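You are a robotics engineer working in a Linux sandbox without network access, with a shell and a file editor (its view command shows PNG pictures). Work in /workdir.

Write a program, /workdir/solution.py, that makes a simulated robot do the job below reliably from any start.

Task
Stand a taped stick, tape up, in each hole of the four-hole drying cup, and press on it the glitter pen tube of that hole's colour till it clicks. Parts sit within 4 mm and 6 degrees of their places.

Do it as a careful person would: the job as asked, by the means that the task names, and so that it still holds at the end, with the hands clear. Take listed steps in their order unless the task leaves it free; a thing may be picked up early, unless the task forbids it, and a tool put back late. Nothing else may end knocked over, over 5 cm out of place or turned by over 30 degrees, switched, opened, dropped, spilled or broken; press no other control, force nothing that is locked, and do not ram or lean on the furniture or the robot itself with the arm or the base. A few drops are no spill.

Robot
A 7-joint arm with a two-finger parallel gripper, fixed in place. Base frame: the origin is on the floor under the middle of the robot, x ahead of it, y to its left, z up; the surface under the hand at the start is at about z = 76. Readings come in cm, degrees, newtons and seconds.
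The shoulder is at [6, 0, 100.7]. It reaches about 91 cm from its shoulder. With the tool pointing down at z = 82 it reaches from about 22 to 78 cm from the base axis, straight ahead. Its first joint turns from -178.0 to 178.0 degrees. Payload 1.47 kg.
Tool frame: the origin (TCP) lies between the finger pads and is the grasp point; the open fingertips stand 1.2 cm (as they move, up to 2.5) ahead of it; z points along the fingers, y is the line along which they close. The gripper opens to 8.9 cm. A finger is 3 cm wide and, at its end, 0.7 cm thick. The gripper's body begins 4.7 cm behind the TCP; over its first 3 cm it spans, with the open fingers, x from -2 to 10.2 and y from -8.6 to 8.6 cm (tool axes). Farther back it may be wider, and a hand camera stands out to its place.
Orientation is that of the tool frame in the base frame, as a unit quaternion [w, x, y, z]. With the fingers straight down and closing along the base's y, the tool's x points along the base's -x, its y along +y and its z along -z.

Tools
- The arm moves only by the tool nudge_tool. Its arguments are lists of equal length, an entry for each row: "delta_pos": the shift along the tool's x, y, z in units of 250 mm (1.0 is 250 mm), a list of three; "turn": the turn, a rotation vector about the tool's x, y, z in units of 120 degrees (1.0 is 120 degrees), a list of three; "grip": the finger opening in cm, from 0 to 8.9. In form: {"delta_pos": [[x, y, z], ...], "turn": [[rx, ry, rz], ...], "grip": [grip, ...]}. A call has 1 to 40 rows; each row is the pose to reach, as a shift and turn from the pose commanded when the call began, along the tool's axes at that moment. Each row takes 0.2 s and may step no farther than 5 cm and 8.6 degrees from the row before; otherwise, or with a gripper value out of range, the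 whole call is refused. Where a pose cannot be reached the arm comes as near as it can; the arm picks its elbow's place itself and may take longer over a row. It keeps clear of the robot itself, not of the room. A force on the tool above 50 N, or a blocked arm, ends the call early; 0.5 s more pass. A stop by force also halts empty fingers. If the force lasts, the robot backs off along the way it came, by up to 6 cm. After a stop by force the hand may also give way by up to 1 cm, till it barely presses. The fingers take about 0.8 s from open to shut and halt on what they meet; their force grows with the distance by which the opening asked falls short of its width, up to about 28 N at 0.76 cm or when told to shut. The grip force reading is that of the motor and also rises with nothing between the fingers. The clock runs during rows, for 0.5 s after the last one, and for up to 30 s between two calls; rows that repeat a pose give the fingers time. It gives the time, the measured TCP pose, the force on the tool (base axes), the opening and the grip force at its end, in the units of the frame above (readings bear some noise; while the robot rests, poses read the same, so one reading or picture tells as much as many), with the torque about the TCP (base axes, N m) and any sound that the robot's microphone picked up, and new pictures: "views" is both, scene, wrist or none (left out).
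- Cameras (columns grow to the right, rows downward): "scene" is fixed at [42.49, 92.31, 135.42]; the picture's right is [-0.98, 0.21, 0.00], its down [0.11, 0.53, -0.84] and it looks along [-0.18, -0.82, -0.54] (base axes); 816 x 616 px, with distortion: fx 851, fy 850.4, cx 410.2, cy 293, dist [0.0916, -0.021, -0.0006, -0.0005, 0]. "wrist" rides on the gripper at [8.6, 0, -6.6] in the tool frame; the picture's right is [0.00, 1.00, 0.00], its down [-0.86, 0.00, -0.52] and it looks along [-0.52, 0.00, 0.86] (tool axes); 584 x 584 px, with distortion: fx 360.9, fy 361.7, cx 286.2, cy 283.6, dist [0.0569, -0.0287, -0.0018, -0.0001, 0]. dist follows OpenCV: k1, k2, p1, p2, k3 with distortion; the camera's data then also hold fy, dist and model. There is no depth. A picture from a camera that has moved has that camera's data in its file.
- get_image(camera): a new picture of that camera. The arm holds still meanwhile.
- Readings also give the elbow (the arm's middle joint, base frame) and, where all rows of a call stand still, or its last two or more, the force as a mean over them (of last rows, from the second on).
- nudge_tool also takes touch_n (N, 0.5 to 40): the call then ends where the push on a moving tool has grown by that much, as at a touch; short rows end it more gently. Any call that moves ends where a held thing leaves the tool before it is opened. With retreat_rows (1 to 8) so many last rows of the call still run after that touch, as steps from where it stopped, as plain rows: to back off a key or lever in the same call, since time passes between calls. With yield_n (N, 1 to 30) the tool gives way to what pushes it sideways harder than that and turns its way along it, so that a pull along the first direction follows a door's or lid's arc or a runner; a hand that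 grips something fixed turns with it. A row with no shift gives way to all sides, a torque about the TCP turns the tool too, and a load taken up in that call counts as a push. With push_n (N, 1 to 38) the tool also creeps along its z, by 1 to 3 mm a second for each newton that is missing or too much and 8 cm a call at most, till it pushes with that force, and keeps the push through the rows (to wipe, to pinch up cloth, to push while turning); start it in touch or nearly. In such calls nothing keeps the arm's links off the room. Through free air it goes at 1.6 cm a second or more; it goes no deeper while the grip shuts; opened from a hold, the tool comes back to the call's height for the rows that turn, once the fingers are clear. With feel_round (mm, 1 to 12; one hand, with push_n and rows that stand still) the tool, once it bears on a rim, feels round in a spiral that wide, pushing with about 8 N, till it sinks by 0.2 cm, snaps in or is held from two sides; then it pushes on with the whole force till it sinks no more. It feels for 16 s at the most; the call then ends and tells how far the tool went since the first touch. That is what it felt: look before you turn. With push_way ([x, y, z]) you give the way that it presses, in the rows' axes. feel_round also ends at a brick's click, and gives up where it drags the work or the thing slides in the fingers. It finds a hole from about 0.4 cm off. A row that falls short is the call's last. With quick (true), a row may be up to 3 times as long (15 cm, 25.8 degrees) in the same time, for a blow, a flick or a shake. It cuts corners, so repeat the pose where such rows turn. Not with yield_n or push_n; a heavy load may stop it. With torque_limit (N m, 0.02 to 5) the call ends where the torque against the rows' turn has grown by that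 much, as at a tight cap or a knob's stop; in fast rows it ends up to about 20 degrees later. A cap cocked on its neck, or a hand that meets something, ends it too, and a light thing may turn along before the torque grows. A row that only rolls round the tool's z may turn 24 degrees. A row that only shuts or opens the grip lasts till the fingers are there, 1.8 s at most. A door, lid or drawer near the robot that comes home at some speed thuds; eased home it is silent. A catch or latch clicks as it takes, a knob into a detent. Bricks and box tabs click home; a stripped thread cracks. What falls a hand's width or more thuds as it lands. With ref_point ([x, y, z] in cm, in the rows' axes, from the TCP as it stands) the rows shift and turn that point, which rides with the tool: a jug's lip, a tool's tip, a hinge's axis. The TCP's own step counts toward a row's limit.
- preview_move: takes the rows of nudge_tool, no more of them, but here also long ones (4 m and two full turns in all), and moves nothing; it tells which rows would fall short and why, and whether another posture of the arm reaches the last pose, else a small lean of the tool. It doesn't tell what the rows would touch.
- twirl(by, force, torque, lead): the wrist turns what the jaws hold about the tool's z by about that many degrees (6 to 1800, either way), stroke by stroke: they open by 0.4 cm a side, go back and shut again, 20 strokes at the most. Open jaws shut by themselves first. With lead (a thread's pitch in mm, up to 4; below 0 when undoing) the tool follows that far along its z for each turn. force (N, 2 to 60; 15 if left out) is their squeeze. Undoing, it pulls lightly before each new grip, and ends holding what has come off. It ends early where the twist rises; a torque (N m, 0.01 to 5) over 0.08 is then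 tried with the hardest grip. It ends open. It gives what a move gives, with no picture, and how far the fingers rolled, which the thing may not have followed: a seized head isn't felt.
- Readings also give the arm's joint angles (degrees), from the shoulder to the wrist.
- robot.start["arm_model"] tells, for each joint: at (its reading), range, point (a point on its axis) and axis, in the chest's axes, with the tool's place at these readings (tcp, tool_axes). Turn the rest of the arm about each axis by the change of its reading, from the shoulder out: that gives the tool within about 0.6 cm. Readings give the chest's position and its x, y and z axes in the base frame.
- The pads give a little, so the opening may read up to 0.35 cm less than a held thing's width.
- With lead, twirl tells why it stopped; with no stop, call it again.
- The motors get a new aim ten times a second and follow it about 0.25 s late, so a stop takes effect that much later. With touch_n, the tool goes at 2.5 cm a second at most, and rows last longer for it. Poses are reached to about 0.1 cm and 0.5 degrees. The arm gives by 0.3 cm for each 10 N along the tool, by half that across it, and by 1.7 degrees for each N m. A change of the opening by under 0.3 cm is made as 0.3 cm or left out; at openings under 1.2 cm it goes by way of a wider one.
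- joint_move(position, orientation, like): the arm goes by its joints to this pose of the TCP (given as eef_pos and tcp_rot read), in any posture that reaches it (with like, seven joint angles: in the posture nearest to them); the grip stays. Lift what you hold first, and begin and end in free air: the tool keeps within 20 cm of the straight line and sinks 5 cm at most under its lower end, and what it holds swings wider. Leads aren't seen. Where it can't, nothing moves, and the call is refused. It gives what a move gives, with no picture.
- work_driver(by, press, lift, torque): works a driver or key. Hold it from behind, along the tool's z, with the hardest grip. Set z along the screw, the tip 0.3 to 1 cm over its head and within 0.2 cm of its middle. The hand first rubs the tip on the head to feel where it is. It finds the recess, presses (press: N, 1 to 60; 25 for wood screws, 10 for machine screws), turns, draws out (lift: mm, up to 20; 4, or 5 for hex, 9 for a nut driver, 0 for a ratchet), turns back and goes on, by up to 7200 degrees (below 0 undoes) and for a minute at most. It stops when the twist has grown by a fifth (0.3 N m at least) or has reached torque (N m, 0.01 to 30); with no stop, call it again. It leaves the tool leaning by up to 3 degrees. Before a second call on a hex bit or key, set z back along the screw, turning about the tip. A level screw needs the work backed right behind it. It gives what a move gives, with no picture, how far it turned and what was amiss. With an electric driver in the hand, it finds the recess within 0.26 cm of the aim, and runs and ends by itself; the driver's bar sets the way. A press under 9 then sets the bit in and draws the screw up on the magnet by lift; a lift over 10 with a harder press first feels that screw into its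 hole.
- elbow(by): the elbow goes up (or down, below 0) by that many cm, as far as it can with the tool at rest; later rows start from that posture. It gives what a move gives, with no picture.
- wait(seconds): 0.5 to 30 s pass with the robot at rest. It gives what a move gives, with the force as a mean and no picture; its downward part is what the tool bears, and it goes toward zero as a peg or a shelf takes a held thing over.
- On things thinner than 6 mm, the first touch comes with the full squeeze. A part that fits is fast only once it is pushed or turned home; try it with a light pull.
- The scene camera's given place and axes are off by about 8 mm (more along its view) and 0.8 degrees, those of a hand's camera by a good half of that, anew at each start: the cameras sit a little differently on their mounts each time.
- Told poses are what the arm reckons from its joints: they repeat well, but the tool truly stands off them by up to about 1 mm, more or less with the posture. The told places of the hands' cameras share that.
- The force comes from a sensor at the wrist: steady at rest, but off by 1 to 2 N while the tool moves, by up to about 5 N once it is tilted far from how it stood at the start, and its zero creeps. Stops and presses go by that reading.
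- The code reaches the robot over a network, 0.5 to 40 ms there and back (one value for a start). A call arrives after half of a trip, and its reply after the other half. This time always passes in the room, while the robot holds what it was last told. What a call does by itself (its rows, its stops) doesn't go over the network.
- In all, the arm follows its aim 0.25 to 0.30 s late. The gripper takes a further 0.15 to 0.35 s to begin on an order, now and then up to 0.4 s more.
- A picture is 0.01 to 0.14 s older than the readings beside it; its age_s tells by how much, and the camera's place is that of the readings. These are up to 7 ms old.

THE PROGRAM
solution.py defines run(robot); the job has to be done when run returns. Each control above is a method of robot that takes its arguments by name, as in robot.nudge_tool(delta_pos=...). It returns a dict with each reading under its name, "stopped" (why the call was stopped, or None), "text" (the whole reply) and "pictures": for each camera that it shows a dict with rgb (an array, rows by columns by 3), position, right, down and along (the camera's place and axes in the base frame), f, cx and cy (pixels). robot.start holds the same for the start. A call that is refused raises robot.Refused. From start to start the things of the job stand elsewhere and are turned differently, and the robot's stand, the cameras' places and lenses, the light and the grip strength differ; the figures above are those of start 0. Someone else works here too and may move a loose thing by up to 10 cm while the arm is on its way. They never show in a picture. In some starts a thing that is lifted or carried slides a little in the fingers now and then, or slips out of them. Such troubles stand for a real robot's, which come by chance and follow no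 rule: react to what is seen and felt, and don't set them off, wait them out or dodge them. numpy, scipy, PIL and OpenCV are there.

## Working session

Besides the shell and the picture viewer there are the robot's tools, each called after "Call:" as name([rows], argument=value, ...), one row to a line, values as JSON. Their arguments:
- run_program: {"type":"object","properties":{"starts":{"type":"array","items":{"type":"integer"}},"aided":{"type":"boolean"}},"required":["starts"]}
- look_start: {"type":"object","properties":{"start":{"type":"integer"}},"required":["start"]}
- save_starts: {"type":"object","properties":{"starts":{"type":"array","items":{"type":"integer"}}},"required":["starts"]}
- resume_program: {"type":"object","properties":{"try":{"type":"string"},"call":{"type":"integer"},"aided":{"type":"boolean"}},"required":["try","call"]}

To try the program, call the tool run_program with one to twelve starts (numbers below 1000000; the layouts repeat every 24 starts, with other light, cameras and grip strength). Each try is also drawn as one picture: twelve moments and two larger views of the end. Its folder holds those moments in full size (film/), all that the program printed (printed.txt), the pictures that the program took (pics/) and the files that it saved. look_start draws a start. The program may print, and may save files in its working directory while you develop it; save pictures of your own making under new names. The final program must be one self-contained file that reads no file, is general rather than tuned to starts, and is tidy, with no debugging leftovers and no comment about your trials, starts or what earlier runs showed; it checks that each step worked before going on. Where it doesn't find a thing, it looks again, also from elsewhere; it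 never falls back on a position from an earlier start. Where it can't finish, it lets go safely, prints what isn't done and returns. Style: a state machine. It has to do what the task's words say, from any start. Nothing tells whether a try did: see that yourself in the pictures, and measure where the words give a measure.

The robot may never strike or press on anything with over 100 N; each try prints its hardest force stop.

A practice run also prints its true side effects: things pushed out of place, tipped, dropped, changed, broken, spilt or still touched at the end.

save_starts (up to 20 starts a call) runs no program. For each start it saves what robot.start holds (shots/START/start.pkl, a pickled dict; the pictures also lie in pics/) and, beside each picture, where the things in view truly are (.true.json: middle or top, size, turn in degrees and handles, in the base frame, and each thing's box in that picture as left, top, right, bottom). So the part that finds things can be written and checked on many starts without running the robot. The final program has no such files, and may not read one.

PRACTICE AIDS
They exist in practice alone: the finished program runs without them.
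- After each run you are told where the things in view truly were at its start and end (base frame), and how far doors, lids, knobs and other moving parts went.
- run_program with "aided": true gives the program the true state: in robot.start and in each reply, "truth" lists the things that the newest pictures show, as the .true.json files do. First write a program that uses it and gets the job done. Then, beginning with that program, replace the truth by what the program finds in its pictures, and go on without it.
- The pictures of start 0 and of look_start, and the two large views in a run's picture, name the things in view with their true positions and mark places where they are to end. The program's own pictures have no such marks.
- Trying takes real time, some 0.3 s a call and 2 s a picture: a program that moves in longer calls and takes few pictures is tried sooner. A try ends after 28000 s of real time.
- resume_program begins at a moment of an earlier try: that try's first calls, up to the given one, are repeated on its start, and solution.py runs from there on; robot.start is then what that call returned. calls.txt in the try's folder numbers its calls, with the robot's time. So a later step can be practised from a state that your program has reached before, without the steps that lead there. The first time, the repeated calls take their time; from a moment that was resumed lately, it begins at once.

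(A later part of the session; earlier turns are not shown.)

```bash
def ring_edges(view, holes, reach):
    """Pixels on the outer edges of the rings, and the ring that each belongs to."""
    spokes, radii = heading(np.arange(0, 360, 7.5)), RING_RADIUS + np.arange(-reach - 0.1, reach + 0.101, 0.025)
    pixels = view.project(holes[:, None, None] + spokes[:, None] * radii[:, None])
    whiteness = sample(view.rgb, pixels).min(-1)
    rise = whiteness[..., 8:] - whiteness[..., :-8]
    peak = rise.max(-1)
    weight = np.maximum(rise - peak[..., None] / 2, 0)
    weight *= np.abs(np.arange(rise.shape[-1]) - rise.argmax(-1)[..., None]) < 8
    radius = weight @ radii[4:-4] / np.maximum(weight.sum(-1), 1e-6)
    good = view.sees(pixels).all(-1) & (peak > np.maximum(np.percentile(peak, 85, 1, keepdims=True) / 2, 12))
    return np.nonzero(good)[0], view.project((holes[:, None] + spokes * radius[..., None])[good])


CupFit = namedtuple("CupFit", "cup edges share")


def fit_cup(view, cup, stiffness=(0.02, 0.02, 0.005, 2.0, 1.0)):
    """Fit the rings near a guess. The share is that of all ring edges which were seen and agree."""
    guess = x = np.array([*cup, HOLE_CIRCLE, RING_RADIUS])
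    for reach in (0.45, 0.3, 0.2):
        edges = ring, pixels = ring_edges(view, holes_of(x, x[3]), reach)
        if len(ring) < 12:
            return CupFit(cup, edges, 0.0)
        points = view.on_plane(pixels, LID)
        fit = least_squares(
            lambda x: np.r_[flat_distance(points, holes_of(x, x[3])[ring]) - x[4], (x - guess) * stiffness],
            x, loss="cauchy", f_scale=0.04, x_scale=[1, 1, 20, 1, 1])
        x = fit.x
    return CupFit(x[:3], edges, (np.abs(fit.fun[:-5]) < 0.08).sum() / 192)


def detect_cup(view, centre, half):
    loose = (0, 0, 0, 0.1, 0.1)
    fits = [fit_cup(view, cup, loose) for cup in cup_candidates(view, centre, half)]
    return max(fits, key=lambda fit: fit.share, default=CupFit(None, None, 0.0))


def ring_order(views, cup):
    """For each colour of RING_HUES, the number of the hole that has it."""
    rim = heading(np.arange(0, 360, 15.0))
    hues = np.array([bearing(colour_at(views, hole + rim)) for hole in holes_of(cup)])
    cost = wrap(np.array(list(RING_HUES.values()))[:, None] - hues) ** 2
    return dict(zip(RING_HUES, linear_sum_assignment(cost)[1]))


def calibrate(views, fits):
    """The camera's offset on its mount and the cup's pose that explain all views, and the misfit."""
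    def misfit(x):
        errors = [0.05 * x[:6], 2.0 * x[9:10]]
        for view, fit in zip(views, fits):
            view.place(x[:6])
            ring, pixels = fit.edges
            ring = (ring + int(round((fit.cup[2] - fits[0].cup[2]) / 90))) % 4
            errors.append(flat_distance(view.on_plane(pixels, LID + x[9]), holes_of(x[6:9])[ring]) - x[10])
        return np.concatenate(errors)

    fit = least_squares(misfit, np.r_[np.zeros(6), fits[0].cup, 0, RING_RADIUS], loss="soft_l1",
                        f_scale=0.05, x_scale=[1] * 8 + [20, 1, 1])
    return fit.x[:6], fit.x[6:9], np.percentile(np.abs(fit.fun), 90)


# ---------------------------------------------------------------- finding sticks and tubes

def find_blocks(views, centre, z):
    """Wooden rectangles of the blocks' size on a darker ground, the likeliest first."""
    step, yaws = 0.3, np.arange(0, 180, 3.0)
    points, patch = grid(centre, 48, step, z), grid((0, 0), 10.8, step, 0)
    wood = np.clip(plan_view(views, points)[0] @ heading(WOOD_HUE) / 25, 0, 1).astype(np.float32)
    scores = []
    for yaw in yaws:
        outside = (np.abs(patch @ heading(yaw + np.array([0, 90.0])).T) - BLOCK_HALF).max(-1)
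        cover = np.clip(0.5 - outside / step, 0, 1)
        inner, outer = cover * (outside > -2), (1 - cover) * (outside < 1.2)
        scores.append(cv2.filter2D(wood, -1, (inner / inner.sum() - outer / outer.sum()).astype(np.float32)))
    scores = np.array(scores)
    best = scores.max(0)
    return [Block(points[i], yaws[scores[:, i[0], i[1]].argmax()])
            for i in peaks(best, points, 3, 9.0) if best[i] > 0.4]


def find_sticks(views, centre):
    """Sticks whose blue tape shows at the height that it has in the stick block."""
    points = grid(centre, 42, 0.25, 0)
    total = count = 0
    for view in views:
        tape = tint(view.colour, TAPE_HUE, 25, 20).astype(np.float32)
        for depth in (0.5, 1.5, 2.5):
            pixels = view.project(points + (STICK.stock_top - depth) * UP)
            seen = view.sees(pixels)
            total, count = total + seen * sample(tape, pixels), count + seen
    score = cv2.GaussianBlur(total / np.maximum(count, 9), (0, 0), 0.8)
    return [Rod(STICK, level(points[i], STICK.stock_top)) for i in peaks(score, points, 4, 2.5) if score[i] > 0.55]


def outline(view, rod):
    """Points round a rod's silhouette, their distances from its tip, and their normals in the picture."""
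    side = unit(np.cross(rod.axis, (rod.tip + rod.top) / 2 - view.pos))
    depth, ends = np.cross(side, rod.axis), view.project(np.array([rod.tip, rod.top]))
    if (view.project(rod.top + rod.kind.radius * depth) - ends[1]) @ (ends[1] - ends[0]) < 0:
        depth = -depth
    along = np.linspace(0, rod.kind.length, 58)[1:-1]
    arc = heading(np.linspace(0, 180, 13))[:, :2] @ np.array([side, depth])
    along, out = (np.r_[along, np.full(13, rod.kind.length), along[::-1], np.zeros(13)],
                  np.r_[np.tile(side, (56, 1)), arc, np.tile(-side, (56, 1)), -arc])
    points = rod.tip + along[:, None] * rod.axis + rod.kind.radius * out
    pixels = view.project(points)
    normals = unit((np.roll(pixels, -1, 0) - np.roll(pixels, 1, 0))[:, ::-1] * [1, -1])
    return points, along, normals * np.sign((normals * (pixels - ends.mean(0))).sum())


def edge_strength(view, points, normals, half_at):
    pixels = view.project(points)
    jump = np.linalg.norm(sample(view.rgb, pixels + 1.3 * normals) - sample(view.rgb, pixels - 1.3 * normals), axis=-1)
    return jump / (jump + half_at)


def best_shift(score, reach):
    """The level shift, up to a reach, that scores best, and its score."""
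    best = np.zeros(3)
    for half, step in ((reach, 0.06), (0.06, 0.015)):
        shifts = grid(best, half, step, 0).reshape(-1, 3)
        scores = score(shifts)
        best = shifts[scores.argmax()]
    return best, scores.max()


def fit_standing(views, rod, reach):
    """Shift an upright rod so that the outline of its upper part lies on edges. Also gives the score."""
    parts = []
    for view in views:
        points, along, normals = outline(view, rod)
        used = (along > rod.kind.length - TAPE_LENGTH) & view.sees(view.project(points))
        if used.sum() >= 10:
            parts.append((view, points[used], normals[used], np.where(along[used] == rod.kind.length, 2.0, 1.0)))
    if not parts:
        return rod, 0.0
    shift, score = best_shift(lambda shifts: np.mean(
        [np.average(edge_strength(view, points + shifts[:, None], normals, 30), 1, weights)
         for view, points, normals, weights in parts], 0), reach)
    return rod.moved(shift), score


def hue_of(views, rod):
    return bearing(colour_at(views, rod.top - np.linspace(0, 2.5, 8)[:, None] * rod.axis))


def find_tubes(views, block, wanted):
    """The tubes on a block's pegs, by colour; wanted gives the hue to expect of each."""
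    found = []
    for slot in SLOTS:
        rod, score = fit_standing(views, Rod(TUBE, level(block.centre + slot * heading(block.yaw), TUBE.stock_top)), 0.6)
        rod.hue = hue_of(views, rod)
        trace("slot", rod.top, rod.hue, score)
        if score > 0.3:
            found.append(rod)
    gaps = np.abs(wrap(np.array(list(wanted.values()))[:, None] - [rod.hue for rod in found]))
    names = list(wanted)
    return {names[i]: found[k] for i, k in zip(*linear_sum_assignment(gaps ** 2)) if gaps[i, k] < 28}


def fit_held_tip(view, rod, reach):
    """Swing an upright held rod about its top so that the outline of its tip lies on edges."""
    points, along, normals = outline(view, rod)
    used = along < 4.0
    swing, end = 1 - along[used, None] / rod.kind.length, along[used] == 0

    def score(shifts):
        strength = edge_strength(view, points[used] + shifts[:, None] * swing, normals[used], 20)
        return 0.6 * strength[:, end].mean(1) + 0.4 * strength[:, ~end].mean(1)

    shift, best = best_shift(score, reach)
    return Rod(rod.kind, rod.top, rod.top - rod.tip - shift, rod.hue), best


E
cat > src/c_arm.py <<'E'
# ---------------------------------------------------------------- the arm

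class Arm:
    """Straight moves in the base frame. It keeps the commanded pose and the part that it holds."""

    def __init__(self, robot):
        self.robot, self.reply, self.optics = robot, robot.start, Optics()
        self.pos, self.rot = pose_of(self.reply)
        self.grip = min(self.reply["width"], WIDE_OPEN)
        self.held = None        # a Rod in the tool frame

    @property
    def measured(self):
        return pose_of(self.reply)[0]

    @property
    def push(self):
        """How hard the tool presses down."""
        return self.reply["contact_force"][2]

    def heard(self, *sounds):
        lines = [line for line in self.reply["text"].splitlines() if line.startswith("heard")]
        return any(sound in line for line in lines for sound in sounds)

    def held_now(self):
        """The held part in the base frame."""
        return self.held.moved(self.measured, self.rot)

    def rows(self, poses):
        return {"delta_pos": [(self.rot.T @ (p - self.pos) / 25).tolist() for p, _ in poses],
                "turn": [(Rotation.from_matrix(self.rot.T @ r).as_rotvec(degrees=True) / 120).tolist()
                         for _, r in poses],
                "grip": [float(self.grip)] * len(poses)}

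    def move(self, pos=None, rot=None, grip=None, step=None, rest=0, **options):
        """Go straight to a pose, then rest for some rows. Tells whether nothing stopped the move."""
        goal = (self.pos if pos is None else pos, self.rot if rot is None else rot)
        self.grip = self.grip if grip is None else grip
        step = step or (2.5 if self.held else 4.0)
        poses = between((self.pos, self.rot), goal, step, 5.0 if self.held else 7.0) + [goal] * rest
        options.setdefault("views", "none")
        for first in range(0, len(poses), 36):
            batch = poses[first:first + 36]
            self.reply = self.robot.nudge_tool(**self.rows(batch), **options)
            self.settle(batch)
            if self.reply["stopped"]:
                return False
        return True

    def settle(self, poses):
        """Take over the pose that a call ended in, and notice a part that has slipped out."""
        pos, rot = pose_of(self.reply)
        self.pos, self.rot = poses[-1]
        if self.reply["stopped"]:
            self.pos, self.rot = pos, min(poses, key=lambda pose: np.linalg.norm(pose[0] - pos))[1]
        elif np.linalg.norm(self.reply["contact_force"]) < 4 and np.linalg.norm(pos - self.pos) > 0.3:
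            self.pos = pos
        if Rotation.from_matrix(rot.T @ self.rot).magnitude() > np.radians(1.2):
            self.rot = rot
        if self.held and (self.reply["width"] < self.held.kind.radius or "left the tool" in (self.reply["stopped"] or "")):
            self.held = None
            raise Dropped()

    def reach(self, pos, rot=None, **options):
        """A move through free air, which has to arrive."""
        if not self.move(pos, rot, **options) or np.linalg.norm(self.measured - pos) > 1.5:
            raise Stuck("the hand did not get to its place")

    def look(self):
        self.move(rest=2, views="wrist")
        return View(self.reply, "wrist", self.optics)

    def release(self, width):
        self.held = None
        self.move(grip=width)


E
cat > src/e_job.py <<'E'
# ---------------------------------------------------------------- the job

class State(Enum):
    FIND_CUP = auto()
    CALIBRATE = auto()
    SURVEY = auto()
    NEXT_PART = auto()
    PICK = auto()
    CARRY = auto()
    INSERT = auto()
    RELEASE = auto()
    SEARCH = auto()
    VERIFY = auto()
    DONE = auto()


class Job:
    def __init__(self, robot):
        self.robot, self.arm = robot, Arm(robot)
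        self.cup, self.hole_number = None, {}
        self.blocks = {}                  # kind -> Block
        self.sticks, self.tubes = [], {}  # parts still in stock
        self.placed = {}                  # (kind, colour) -> Rod
        self.abandoned = set()
        self.task = self.rod = None       # (kind, colour) in work, and its part
        self.tries = {}

    # ------------------------------------------------------------ the scene

    def hole(self, colour):
        return holes_of(self.cup)[self.hole_number[colour]]

    def home(self, task):
        """A part as it stands when it is done."""
        kind, colour = task
        return Rod(kind, level(self.hole(colour), kind.mouth - kind.depth + kind.length),
                   hue=TAPE_HUE if kind is STICK else self.hues[colour])

    def obstacles(self):
        """Points on everything that stands on the table, each with a radius, but for the part in work."""
        rods = self.sticks + list(self.tubes.values()) + [self.home(task) for task in self.placed]
        clouds = [(rod.points(), rod.kind.radius) for rod in rods if rod is not self.rod]
        if self.cup is not None:
            rim = level(self.cup, 0) + (CUP_RADIUS - 0.5) * heading(np.arange(0, 360, 15.0))
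            clouds += [(rim + z * UP, 0.5) for z in np.arange(LID - 0.5, TABLE, -2.0)]
        for block in self.blocks.values():
            spots = np.array(list(product(np.linspace(-1, 1, 17), np.linspace(-1, 1, 7)))) * (BLOCK_HALF - 0.5)
            clouds.append((block.centre - 0.5 * UP + spots @ heading(block.yaw + np.array([0, 90.0])), 0.5))
        points = [cloud for cloud, _ in clouds] or [np.zeros((1, 3))]
        return np.concatenate(points), np.concatenate([np.full(len(cloud), r) for cloud, r in clouds] or [[0]])

    def clearance(self, poses, width, held=None):
        """The least gap that the hand, and a part in it, leave to the things in any of these poses."""
        points, radii = self.obstacles()
        boxes, least = hand_boxes(width), np.inf
        for pos, rot in poses:
            local = (points - pos) @ rot
            beyond = np.maximum(boxes[:, None, 0] - local, local - boxes[:, None, 1])
            gaps = (np.linalg.norm(np.maximum(beyond, 0), axis=-1) + np.minimum(beyond.max(-1), 0)).min(0)
            if held:
                gaps = np.minimum(gaps, distance_to_rod(local, held) - held.kind.radius)
            least = min(least, (gaps - radii).min())
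        return least

    def travel(self, pos, rot):
        """Rise, cross and come down to a pose, by the lowest route that is clear of the things."""
        arm = self.arm
        aside = heading(bearing(pos - arm.pos) + 90)
        floor = max(pos[2], arm.pos[2])
        for z, detour in product([floor] + [z for z in (TABLE + 28, TABLE + 35, TABLE + 45) if z > floor], (0, 12, -12)):
            first, last = [(pulled_in(level(p, z), r), r) for p, r in ((arm.pos, arm.rot), (pos, rot))]
            legs = [first, last]
            if detour:
                middle, middle_rot = between(first, last, np.inf, np.inf)[0][0] / 2 + first[0] / 2, first[1]
                legs.insert(1, (pulled_in(middle + detour * aside, middle_rot), middle_rot))
            crossing = [pose for a, b in zip(legs, legs[1:]) for pose in between(a, b, 1.5, 8.0)]
            if self.clearance(crossing, arm.reply["width"], arm.held) > 1.0:
                for p, r in legs + [(pos, rot)]:
                    if np.linalg.norm(p - arm.pos) > 0.05 or not np.allclose(r, arm.rot, atol=0.005):
                        arm.reach(p, r)
                return
        raise Stuck("no clear way")

    def look_from(self, pos, rot):
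        self.travel(pulled_in(pos, rot), rot)
        return self.arm.look()

    def tried(self, what, limit):
        """Count an attempt at something; tells whether there have now been too many."""
        self.tries[what] = self.tries.get(what, 0) + 1
        return self.tries[what] > limit

    # ------------------------------------------------------------ the states

    def find_cup(self):
        """Take a hint from the fixed camera, and sweep round with the hand's camera till the cup shows."""
        arm = self.arm
        arm.reach(pulled_in(level(arm.pos, max(arm.pos[2], TABLE + 38)), arm.rot), grip=WIDE_OPEN)
        arm.reach(arm.pos, arm.rot @ turn(UP, -arm.reply["joint angles"][6]))
        hints = cup_candidates(View(self.robot.start, "scene", Optics()), SHOULDER, 85)[:1]
        spots = [level(hint, 0) - 10 * heading(azimuth_of(level(hint, 0))) for hint in hints]
        spots += [SHOULDER + 48 * heading(azimuth_of(arm.pos) + a) for a in (0, -35, -70, -105, 35, 70)]
        for spot in spots:
            view = self.look_from(level(spot, TABLE + 38), frame(azimuth_of(spot)))
            fit = detect_cup(view, view.pos, 45)
            if fit.share > 0.6:
                self.cup = fit.cup
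                return State.CALIBRATE
        print("The drying cup was not found.")
        return State.DONE

    def calibrate(self):
        """Look at the cup from several sides to learn how the camera sits on the hand."""
        centre = level(self.cup, 0)
        views, fits = [], []
        for swing, back, height, lean in ((0, 10, 38, 25), (55, 4, 28, 25), (0, 10, 28, 40),
                                          (-55, 4, 28, 25), (0, 1, 33, 15)):
            azimuth = azimuth_of(centre) + swing
            view = self.look_from(level(centre - back * heading(azimuth), TABLE + height), frame(azimuth, lean))
            fit = detect_cup(view, centre, 20)
            trace("calib view", fit.cup, fit.share)
            if fit.share > 0.6:
                views.append(view)
                fits.append(fit)
        mount, cup, misfit = calibrate(views, fits) if len(views) >= 4 else (None, None, np.inf)
        trace("mount", mount, cup, misfit)
        if misfit > 0.1:
            if self.tried("calibrate", 2):
                print("The camera could not be calibrated on the cup.")
                return State.DONE
            return State.FIND_CUP
        optics, self.cup = self.arm.optics, cup
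        optics.mount, optics.black = mount, np.percentile(views[0].rgb, 0.5, (0, 1))
        views[0].place(mount)
        lid = views[0].project(level(cup, LID) + heading(np.arange(0, 360, 15.0)))
        optics.white = np.median(sample(views[0].rgb, lid), 0)
        for view in views:
            view.apply(optics)
        self.hole_number = ring_order(views, cup)
        self.hues = dict(RING_HUES)
        return State.SURVEY

    def survey_poses(self):
        centre = level(self.cup, 0)
        azimuth, radius = azimuth_of(centre), flat_distance(centre, SHOULDER)
        return [(level(SHOULDER + max(radius - back, 36) * heading(azimuth + swing), TABLE + 37), frame(azimuth + swing, lean))
                for swing, back, lean in ((0, 2, 20), (22, 5, 25), (22, 18, 42), (0, 18, 42), (-22, 18, 42), (-22, 5, 25))]

    def survey(self):
        """Find the blocks and the parts that stand in them."""
        self.arm.move(grip=WIDE_OPEN)
        self.stations = self.survey_poses()
        self.before = views = [self.look_from(*pose) for pose in self.stations]
        self.sticks = [fit_standing(views, rod, 0.4)[0] for rod in find_sticks(views, self.cup)]
        trace("sticks", [s.top for s in self.sticks])
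        for block in find_blocks(views, self.cup, STICK_BLOCK_TOP):
            if any(flat_distance(rod.top, block.centre) < 7.5 for rod in self.sticks):
                self.blocks[STICK] = block
                break
        wanted = {colour: hue for colour, hue in self.hues.items() if (TUBE, colour) not in self.placed}
        options = [(find_tubes(views, block, wanted), block) for block in find_blocks(views, self.cup, PEG_BLOCK_TOP)
                   if STICK not in self.blocks or flat_distance(block.centre, self.blocks[STICK].centre) > 6]
        self.tubes, self.blocks[TUBE] = max(options, key=lambda option: len(option[0]))
        self.hues.update({colour: rod.hue for colour, rod in self.tubes.items()})
        trace("tubes", {c: (t.top, t.hue) for c, t in self.tubes.items()}, self.blocks)
        return State.NEXT_PART

    def next_part(self):
        """Sticks first, then tubes; the hole farthest from the stock first, so that none is in the way."""
        for kind in (STICK, TUBE):
            todo = [c for c in RING_HUES if (kind, c) not in self.placed and (kind, c) not in self.abandoned
                    and (kind is STICK or (STICK, c) in self.placed)]
            if todo:
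                colour = max(todo, key=lambda c: flat_distance(self.hole(c), self.blocks[kind].centre))
                self.task = (kind, colour)
                if kind is STICK:
                    self.rod = min(self.sticks, key=lambda rod: flat_distance(rod.top, self.cup), default=None)
                else:
                    self.rod = self.tubes.get(colour)
                return State.PICK if self.rod else State.SEARCH
        return State.VERIFY

    def pick(self):
        """Look twice at a standing part, take it by its upper end and draw it out."""
        arm, rod = self.arm, self.rod
        opening = 2 * rod.kind.radius + 1.7
        arm.move(grip=opening)

        def room(azimuth):
            rot = frame(azimuth)
            poses = [(rod.top + back * -heading(azimuth) + above * UP, rot) for back, above in ((7, 9), (1, 5), (0, -GRIP_DEPTH))]
            return min(self.clearance(poses, opening), 0.7) - (0 if in_reach(*poses[1]) else 5)

        azimuth = max(azimuth_of(rod.top) + np.array([0, 15, -15, 30, -30, 45, -45.0]), key=room)
        trace("room", room(azimuth), azimuth - azimuth_of(rod.top))
        rot, seen = frame(azimuth), rod
        for back, above, reach in ((7, 9, 0.7), (1, 5, 0.4)):
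            view = self.look_from(seen.top - back * heading(azimuth) + above * UP, rot)
            seen, score = fit_standing([view], seen, reach)
            trace("look", seen.top, score, hue_of([view], seen), rod.hue)
            if score < 0.3 or abs(wrap(hue_of([view], seen) - rod.hue)) > 30:
                return State.SEARCH
        arm.reach(seen.top + 3.5 * UP)
        if not arm.move(arm.pos + seen.top - GRIP_DEPTH * UP - arm.measured, step=1.0, touch_n=5):
            raise Stuck("the fingers met something")
        arm.move(grip=0)
        if abs(arm.reply["width"] - 2 * rod.kind.radius) > 0.3:
            raise Stuck("the fingers did not close on the part")
        self.sticks = [other for other in self.sticks if other is not rod]
        self.tubes = {colour: other for colour, other in self.tubes.items() if other is not rod}
        arm.held = seen.moved(-arm.measured).moved(rot=arm.rot.T)
        arm.held.top[1] = 0
        arm.reach(arm.pos + 4.5 * UP, step=1.0)
        return State.CARRY

    def carry(self):
        """Bring the part beside the cup, measure its tip and the cup, and hold it over its place."""
        arm, (kind, colour) = self.arm, self.task
        hole = self.hole(colour)
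        rot = frame(azimuth_of(hole))
        height = TUBE.mouth + (1.5 if kind is STICK else 2.2)
        way = unit(level(self.blocks[kind].centre - level(self.cup, 0), 0))
        offset = rot @ arm.held.tip
        self.travel(pulled_in(level(self.cup, height) + 9 * way - offset, rot), rot)
        view = arm.look()
        fit = fit_cup(view, self.cup)
        rod, score = fit_held_tip(view, arm.held_now(), 0.5)
        trace("beside", fit.cup - self.cup, fit.share, "tip", rod.tip - arm.held_now().tip, score)
        if fit.share < 0.3:
            raise Stuck("the cup is not where it was")
        self.cup = fit.cup
        arm.held = rod.moved(-arm.measured).moved(rot=arm.rot.T)
        offset, hole = rot @ arm.held.tip, self.hole(colour)
        arm.reach(level(hole + 3 * way, height) - offset)
        arm.reach(level(hole, height) - offset)
        arm.reach(level(hole, kind.mouth + 1.4) - offset)
        view = arm.look()
        fit = fit_cup(view, self.cup)
        trace("hover", holes_of(fit.cup)[self.hole_number[colour]] - hole, fit.share)
        arm.move(arm.pos + level(hole, kind.mouth + 0.7) - arm.held_now().tip)
        trace("aim", arm.held_now().tip)
        return State.INSERT

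    def insert(self):
        arm, (kind, colour) = self.arm, self.task
        arm.move(arm.pos - (kind.depth + 1.3) * UP, step=0.5, touch_n=5)
        left = arm.held_now().tip[2] - (kind.mouth - kind.depth)
        trace("inserted", left, arm.reply["contact_force"])
        if left > 1.0:
            raise Stuck("the part did not go in")
        if kind is TUBE:
            start = arm.pos
            for _ in range(7):
                if arm.heard("snap", "click"):
                    break
                arm.move(arm.pos - 0.35 * UP, rest=2)
            trace("pressed", arm.heard("snap"), arm.push)
            arm.move(start)
        return State.RELEASE

    def release(self):
        arm, (kind, colour) = self.arm, self.task
        arm.release(2 * kind.radius + 1.2)
        self.placed[self.task] = rod = self.home(self.task)
        arm.reach(arm.pos + 4.0 * UP, step=2.0)
        view = self.look_from(rod.top - 3 * heading(azimuth_of(rod.top)) + 5 * UP, arm.rot)
        seen, score = fit_standing([view], rod, 0.4)
        trace("placed", seen.top - rod.top, score, hue_of([view], seen), rod.hue)
        return State.NEXT_PART

    def search(self):
        self.arm.move(grip=WIDE_OPEN, rest=8)
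        for pose in self.stations:
            self.look_from(*pose)
        self.abandoned.add(self.task)
        return State.NEXT_PART

    def verify(self):
        views = [self.look_from(*pose) for pose in self.stations[3:4]]
        for task in self.placed:
            if task[0] is TUBE:
                seen, score = fit_standing(views, self.home(task), 0.5)
                trace("verify", task[1], seen.top - self.home(task).top, score, hue_of(views, seen))
        print("placed", len(self.placed))
        return State.DONE

    def run(self):
        state = State.FIND_CUP
        while state is not State.DONE:
            trace("STATE", state.name, self.task and (self.task[0].name, self.task[1]))
            try:
                state = getattr(self, state.name.lower())()
            except Dropped:
                state = State.SEARCH


def run(robot):
    Job(robot).run()
E
cat > dev/harness.py <<'E'


# ======== development harness ========
import pickle as _pickle, traceback as _tb, time as _time
np.set_printoptions(precision=2, suppress=True, linewidth=200)
_out = open('out.txt', 'w'); _log = []
def _fmt(a):
    if isinstance(a, (float, np.floating)): return '%.2f' % a
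    return str(a).replace('np.float64', '').replace('np.float32', '').replace('array', '')
def trace(*a):
    _out.write('%d ' % (len(_log) - 1) + ' '.join(_fmt(x) for x in a) + '\n'); _out.flush()
class _Spy:
    def __init__(s, robot):
        s._r = robot; s.start = robot.start; s.Refused = robot.Refused; s._note('start', {}, robot.start)
    def _note(s, name, kw, r):
        c = dict(r); c['pictures'] = {k: dict(p, rgb=cv2.imencode('.png', p['rgb'])[1].tobytes()) for k, p in r.get('pictures', {}).items()}
        c['_kw'] = {k: v for k, v in kw.items() if k not in ('delta_pos', 'turn', 'grip')}
        _log.append((name, c))
        h = [l for l in r['text'].split('\n') if l.startswith('heard')]
        if (r.get('stopped') and 'touch_n' not in kw) or (h and 'snap' not in h[0]): trace('EVENT', r.get('stopped'), h, r.get('eef_pos'))
    def __getattr__(s, name):
        def call(**kw):
            _before(s, name, kw)
            r = getattr(s._r, name)(**kw); s._note(name, kw, r); return r
        return call
def _before(spy, name, kw): pass
def _make(spy): return Job(spy)
#HOOK
def run(robot):
    global _job
    spy = _Spy(robot); t0 = _time.process_time()
    try:
        _job = _make(spy); _job.run()
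    except Exception as e:
        trace('ERROR', _tb.format_exc()); print('ERROR', repr(e))
    finally:
        trace('END clock', _log[-1][1].get('clock'), 'cpu', _time.process_time() - t0)
        _pickle.dump(_log, open('log.pkl', 'wb'))
E
cat > dev/build.py <<'E'
"""build.py dev [hook] | final"""
import sys,glob,re
src=''.join(open(f).read() for f in sorted(glob.glob('/workdir/src/*.py')))
if sys.argv[1]=='dev':
    h=open('/workdir/dev/harness.py').read()
    if len(sys.argv)>2: h=h.replace('#HOOK',open(sys.argv[2]).read())
    open('/workdir/solution.py','w').write(src+h)
else:
    src=''.join(l for l in src.splitlines(True) if not l.strip().startswith('trace('))
    if sys.argv[1]=='final': open('/workdir/solution.py','w').write(src)
open('/workdir/dev/sol.py','w').write(''.join(open(f).read() for f in sorted(glob.glob('/workdir/src/*.py')))+"\nTR=[False]\ndef trace(*a):\n    if TR[0]: print(*a)\n")
E
python dev/build.py dev && python -c "
import sys;sys.path.insert(0,'dev');import sol"
```

```text
(no output)
```

Call:
run_program(starts=[48,49], aided=true)

```text
start 48: the program ran to its end; ended at 340 s after 254 calls; force stops 0; side effects: none; picture: runs/009_start48/film.png
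truly, at the start (base frame, cm): four-hole drying cup middle [39.3, 40.4, 81.6], turned -112.0 degrees; taped stick middle [17.6, 50.7, 84.8], turned -46.0 degrees; taped stick middle [20.5, 47.7, 84.8], turned -46.0 degrees; taped stick middle [23.5, 44.7, 84.8], turned -46.0 degrees; taped stick middle [26.4, 41.6, 84.8], turned -46.0 degrees; glitter pen tube middle [50.6, 23.3, 84.8], turned -33.0 degrees; glitter pen tube middle [43.6, 27.8, 84.8], turned -33.0 degrees; glitter pen tube middle [54.2, 21.0, 84.8], turned -33.0 degrees; glitter pen tube middle [47.1, 25.5, 84.8], turned -33.0 degrees; peg block middle [48.9, 24.4, 78.3], turned -33.0 degrees
truly, at the end (base frame, cm): four-hole drying cup middle [39.3, 40.4, 81.6], turned -112.0 degrees; taped stick middle [36.5, 39.3, 86.4], turned -80.0 degrees; taped stick middle [38.1, 43.1, 86.4], turned -65.0 degrees; taped stick middle [40.3, 37.7, 86.4], turned -66.0 degrees; taped stick middle [41.9, 41.5, 86.4], turned -59.0 degrees; glitter pen tube middle [41.9, 41.5, 98.7], turned -13.0 degrees; glitter pen tube middle [40.3, 37.7, 98.7], turned -24.0 degrees; glitter pen tube middle [36.5, 39.3, 98.7], turned -51.0 degrees; glitter pen tube middle [38.1, 43.1, 98.7], turned 33.0 degrees; stick block middle [22.0, 46.2, 77.8], turned -46.0 degrees; peg block middle [48.9, 24.3, 78.3], turned -33.0 degrees
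truly, parts that move: scale tare button slides from 0 (shut) to 2 (open) mm: -0 at the start, -0 to -0 on the way, -0 at the end
placed 8

start 49: the program ran to its end; ended at 335 s after 250 calls; force stops 0; side effects: none; picture: runs/009_start49/film.png
truly, at the start (base frame, cm): four-hole drying cup middle [45.3, 29.7, 81.6], turned -100.0 degrees; taped stick middle [28.4, 46.9, 84.8], turned -56.0 degrees; taped stick middle [30.8, 43.4, 84.8], turned -56.0 degrees; taped stick middle [33.1, 39.9, 84.8], turned -56.0 degrees; taped stick middle [35.5, 36.5, 84.8], turned -56.0 degrees; glitter pen tube middle [64.4, 14.2, 84.8], turned -21.0 degrees; glitter pen tube middle [56.5, 17.3, 84.8], turned -21.0 degrees; glitter pen tube middle [68.3, 12.7, 84.8], turned -21.0 degrees; glitter pen tube middle [60.5, 15.7, 84.8], turned -21.0 degrees; peg block middle [62.4, 15.0, 78.3], turned -21.0 degrees; stick block middle [32.0, 41.7, 77.8], turned -56.0 degrees
truly, at the end (base frame, cm): four-hole drying cup middle [45.3, 29.7, 81.6], turned -100.0 degrees; taped stick middle [43.6, 32.0, 86.4], turned -80.0 degrees; taped stick middle [42.9, 28.0, 86.4], turned -78.0 degrees; taped stick middle [47.6, 31.4, 86.4], turned -75.0 degrees; taped stick middle [46.9, 27.3, 86.4], turned -72.0 degrees; glitter pen tube middle [47.6, 31.4, 98.7], turned 2.0 degrees; glitter pen tube middle [46.9, 27.3, 98.7], turned -5.0 degrees; glitter pen tube middle [42.9, 28.0, 98.7], turned 20.0 degrees; glitter pen tube middle [43.6, 32.0, 98.7], turned 17.0 degrees; stick block middle [31.9, 41.7, 77.8], turned -56.0 degrees
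truly, parts that move: scale tare button slides from 0 (shut) to 2 (open) mm: -0 at the start, -0 to -0 on the way, -0 at the end
placed 8
```

```bash
cd /workdir; grep -v STATE runs/009_start48/out.txt | cut -c1-220; ls runs/009_start48 runs/009_start48/film; du -sh runs; df -h . | tail -1
```

```text
7 calib view [39.55 39.71 23.16] 1.00
10 calib view [39.97 40.29 23.18] 1.00
12 calib view [39.59 39.69 23.2 ] 1.00
14 calib view [38.91 39.67 23.19] 1.00
17 calib view [39.58 39.66 23.2 ] 1.00
17 mount [-0.61 -0.17 -0.02  0.19 -0.27  0.78] [39.23 40.35 22.38] 0.02
31 sticks [([23.44, 44.62, 93.1 ]), ([20.56, 47.68, 93.1 ]), ([17.71, 50.68, 93.1 ]), ([26.31, 41.53, 93.1 ])]
31 slot [53.92 20.85 91.8 ] 1.38 0.63
31 slot [50.43 23.12 91.8 ] 165.85 0.62
31 slot [47.06 25.47 91.8 ] 50.76 0.63
31 slot [43.52 27.76 91.8 ] 25.54 0.66
31 slot [ 54.23 -13.65  91.8 ] 0.00 0.00
31 slot [54.23 -9.45 91.8 ] 0.00 0.00
31 slot [54.23 -5.25 91.8 ] 0.00 0.00
31 slot [53.98 -0.44 91.8 ] 38.68 0.20
31 tubes {'red': (([53.92, 20.85, 91.8 ]), (1.3813585)), 'orange': (([43.52, 27.76, 91.8 ]), (25.544294)), 'yellow': (([47.06, 25.47, 91.8 ]), (50.759354)), 'teal': (([50.43, 23.12, 91.8 ]), (165.84837))} {Kind(name='sti
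32 room 0.70 0.00
35 look [26.41 41.52 93.1 ] 0.80 -146.29 -140.00
38 look [26.4  41.58 93.1 ] 0.79 -140.29 -140.00
45 beside [-0.05 -0.03 -0.01] 1.00 tip [ 0.11 -0.08  0.  ] 0.86
49 hover [-0.01  0.07  0.  ] 0.36
50 aim [41.92 41.44 87.93]
51 inserted 0.11 [1.1, 0.3, 1.0]
56 placed [ 0.05 -0.01  0.  ] 0.71 -142.32 -140.00
57 room 0.70 0.00
60 look [23.48 44.53 93.1 ] 0.81 -149.20 -140.00
63 look [23.5  44.61 93.1 ] 0.79 -140.87 -140.00
70 beside [-0.05 -0.02 -0.02] 0.97 tip [-0.06 -0.11  0.  ] 0.82
74 hover [0.09 0.07 0.  ] 0.85
75 aim [40.24 37.68 87.89]
76 inserted 0.01 [0.9, 0.2, 1.2]
81 placed [0.09 0.08 0.  ] 0.79 -141.31 -140.00
82 room 0.70 0.00
85 look [20.57 47.56 93.1 ] 0.81 -152.69 -140.00
88 look [20.54 47.61 93.1 ] 0.81 -142.46 -140.00
95 beside [0.03 0.   0.04] 0.95 tip [-0.   -0.03  0.  ] 0.88
99 hover [0.01 0.04 0.  ] 0.50
100 aim [38.13 42.99 87.87]
101 inserted -0.03 [1.0, 0.1, 1.6]
106 placed [ 0.05 -0.02  0.  ] 0.81 -142.94 -140.00
107 room 0.70 0.00
110 look [17.64 50.59 93.1 ] 0.79 -154.87 -140.00
113 look [17.63 50.67 93.1 ] 0.82 -143.12 -140.00
120 beside [-0.01 -0.01  0.  ] 0.92 tip [-0.06 -0.17  0.  ] 0.88
124 hover [0.05 0.06 0.  ] 0.87
125 aim [36.42 39.2  87.89]
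126 inserted 0.01 [1.3, 0.6, 1.1]
131 placed [0.05 0.02 0.  ] 0.79 -141.23 -140.00
132 room 0.70 -45.00
135 look [46.94 25.27 91.8 ] 0.40 52.81 50.76
138 look [47.25 25.42 91.8 ] 0.58 51.26 50.76
145 beside [0.08 0.15 0.01] 0.90 tip [-0.18 -0.15  0.  ] 0.68
149 hover [-0.06 -0.07  0.  ] 0.47
150 aim [38.16 43.14 95.32]
151 inserted 0.11 [0.8, 0.2, 1.9]
155 pressed True 17.90
161 placed [ 0.02 -0.17  0.  ] 0.74 50.66 50.76
162 room 0.70 45.00
165 look [54.2  20.77 91.8 ] 0.75 1.27 1.38
168 look [54.2  20.89 91.8 ] 0.74 -0.01 1.38
175 beside [ 0.02 -0.01 -0.02] 0.90 tip [ 0.04 -0.05  0.  ] 0.69
179 hover [-0.04 -0.06  0.  ] 0.84
180 aim [36.48 39.41 95.43]
181 inserted 0.08 [1.0, 0.2, 1.9]
185 pressed True 16.50
191 placed [ 0.03 -0.19  0.  ] 0.77 1.30 1.38
192 room 0.70 0.00
195 look [50.57 23.08 91.8 ] 0.78 174.19 165.85
198 look [50.68 23.15 91.8 ] 0.78 176.27 165.85
205 beside [ 0.01  0.   -0.03] 0.89 tip [-0.05 -0.    0.  ] 0.69
209 hover [-0.1  -0.03  0.  ] 0.42
210 aim [41.91 41.61 95.4 ]
211 inserted 0.12 [0.9, 0.4, 1.7]
215 pressed True 17.00
221 placed [-0.04 -0.04  0.  ] 0.77 172.79 165.85
222 room 0.70 0.00
225 look [43.57 27.61 91.8 ] 0.64 24.55 25.54
228 look [43.62 27.71 91.8 ] 0.71 17.31 25.54
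235 beside [-0.03  0.01  0.01] 0.77 tip [-0.03 -0.02  0.  ] 0.70
239 hover [-0.03 -0.04  0.  ] 0.81
240 aim [40.31 37.83 95.4 ]
241 inserted 0.21 [0.8, 0.2, 1.9]
245 pressed True 16.90
251 placed [ 0.01 -0.13  0.  ] 0.81 18.85 25.54
254 verify yellow [-0.03 -0.4   0.  ] 0.83 51.54
254 verify red [-0.05 -0.41  0.  ] 0.69 0.34
254 verify teal [-0.09 -0.35  0.  ] 0.77 173.43
254 verify orange [-0.19 -0.35  0.  ] 0.78 26.18
254 END clock 339.90 cpu 3.93
runs/009_start48:
calls.txt
film
film.png
log.pkl
out.txt
pics
printed.txt
solution.py

runs/009_start48/film:
00_0s.png
01_24s.png
02_40s.png
03_64s.png
04_87s.png
05_104s.png
06_130s.png
07_153s.png
08_198s.png
09_246s.png
10_290s.png
11_340s.png
1.2G	runs
/dev/vda        252G  2.6G   79G   4% /
```

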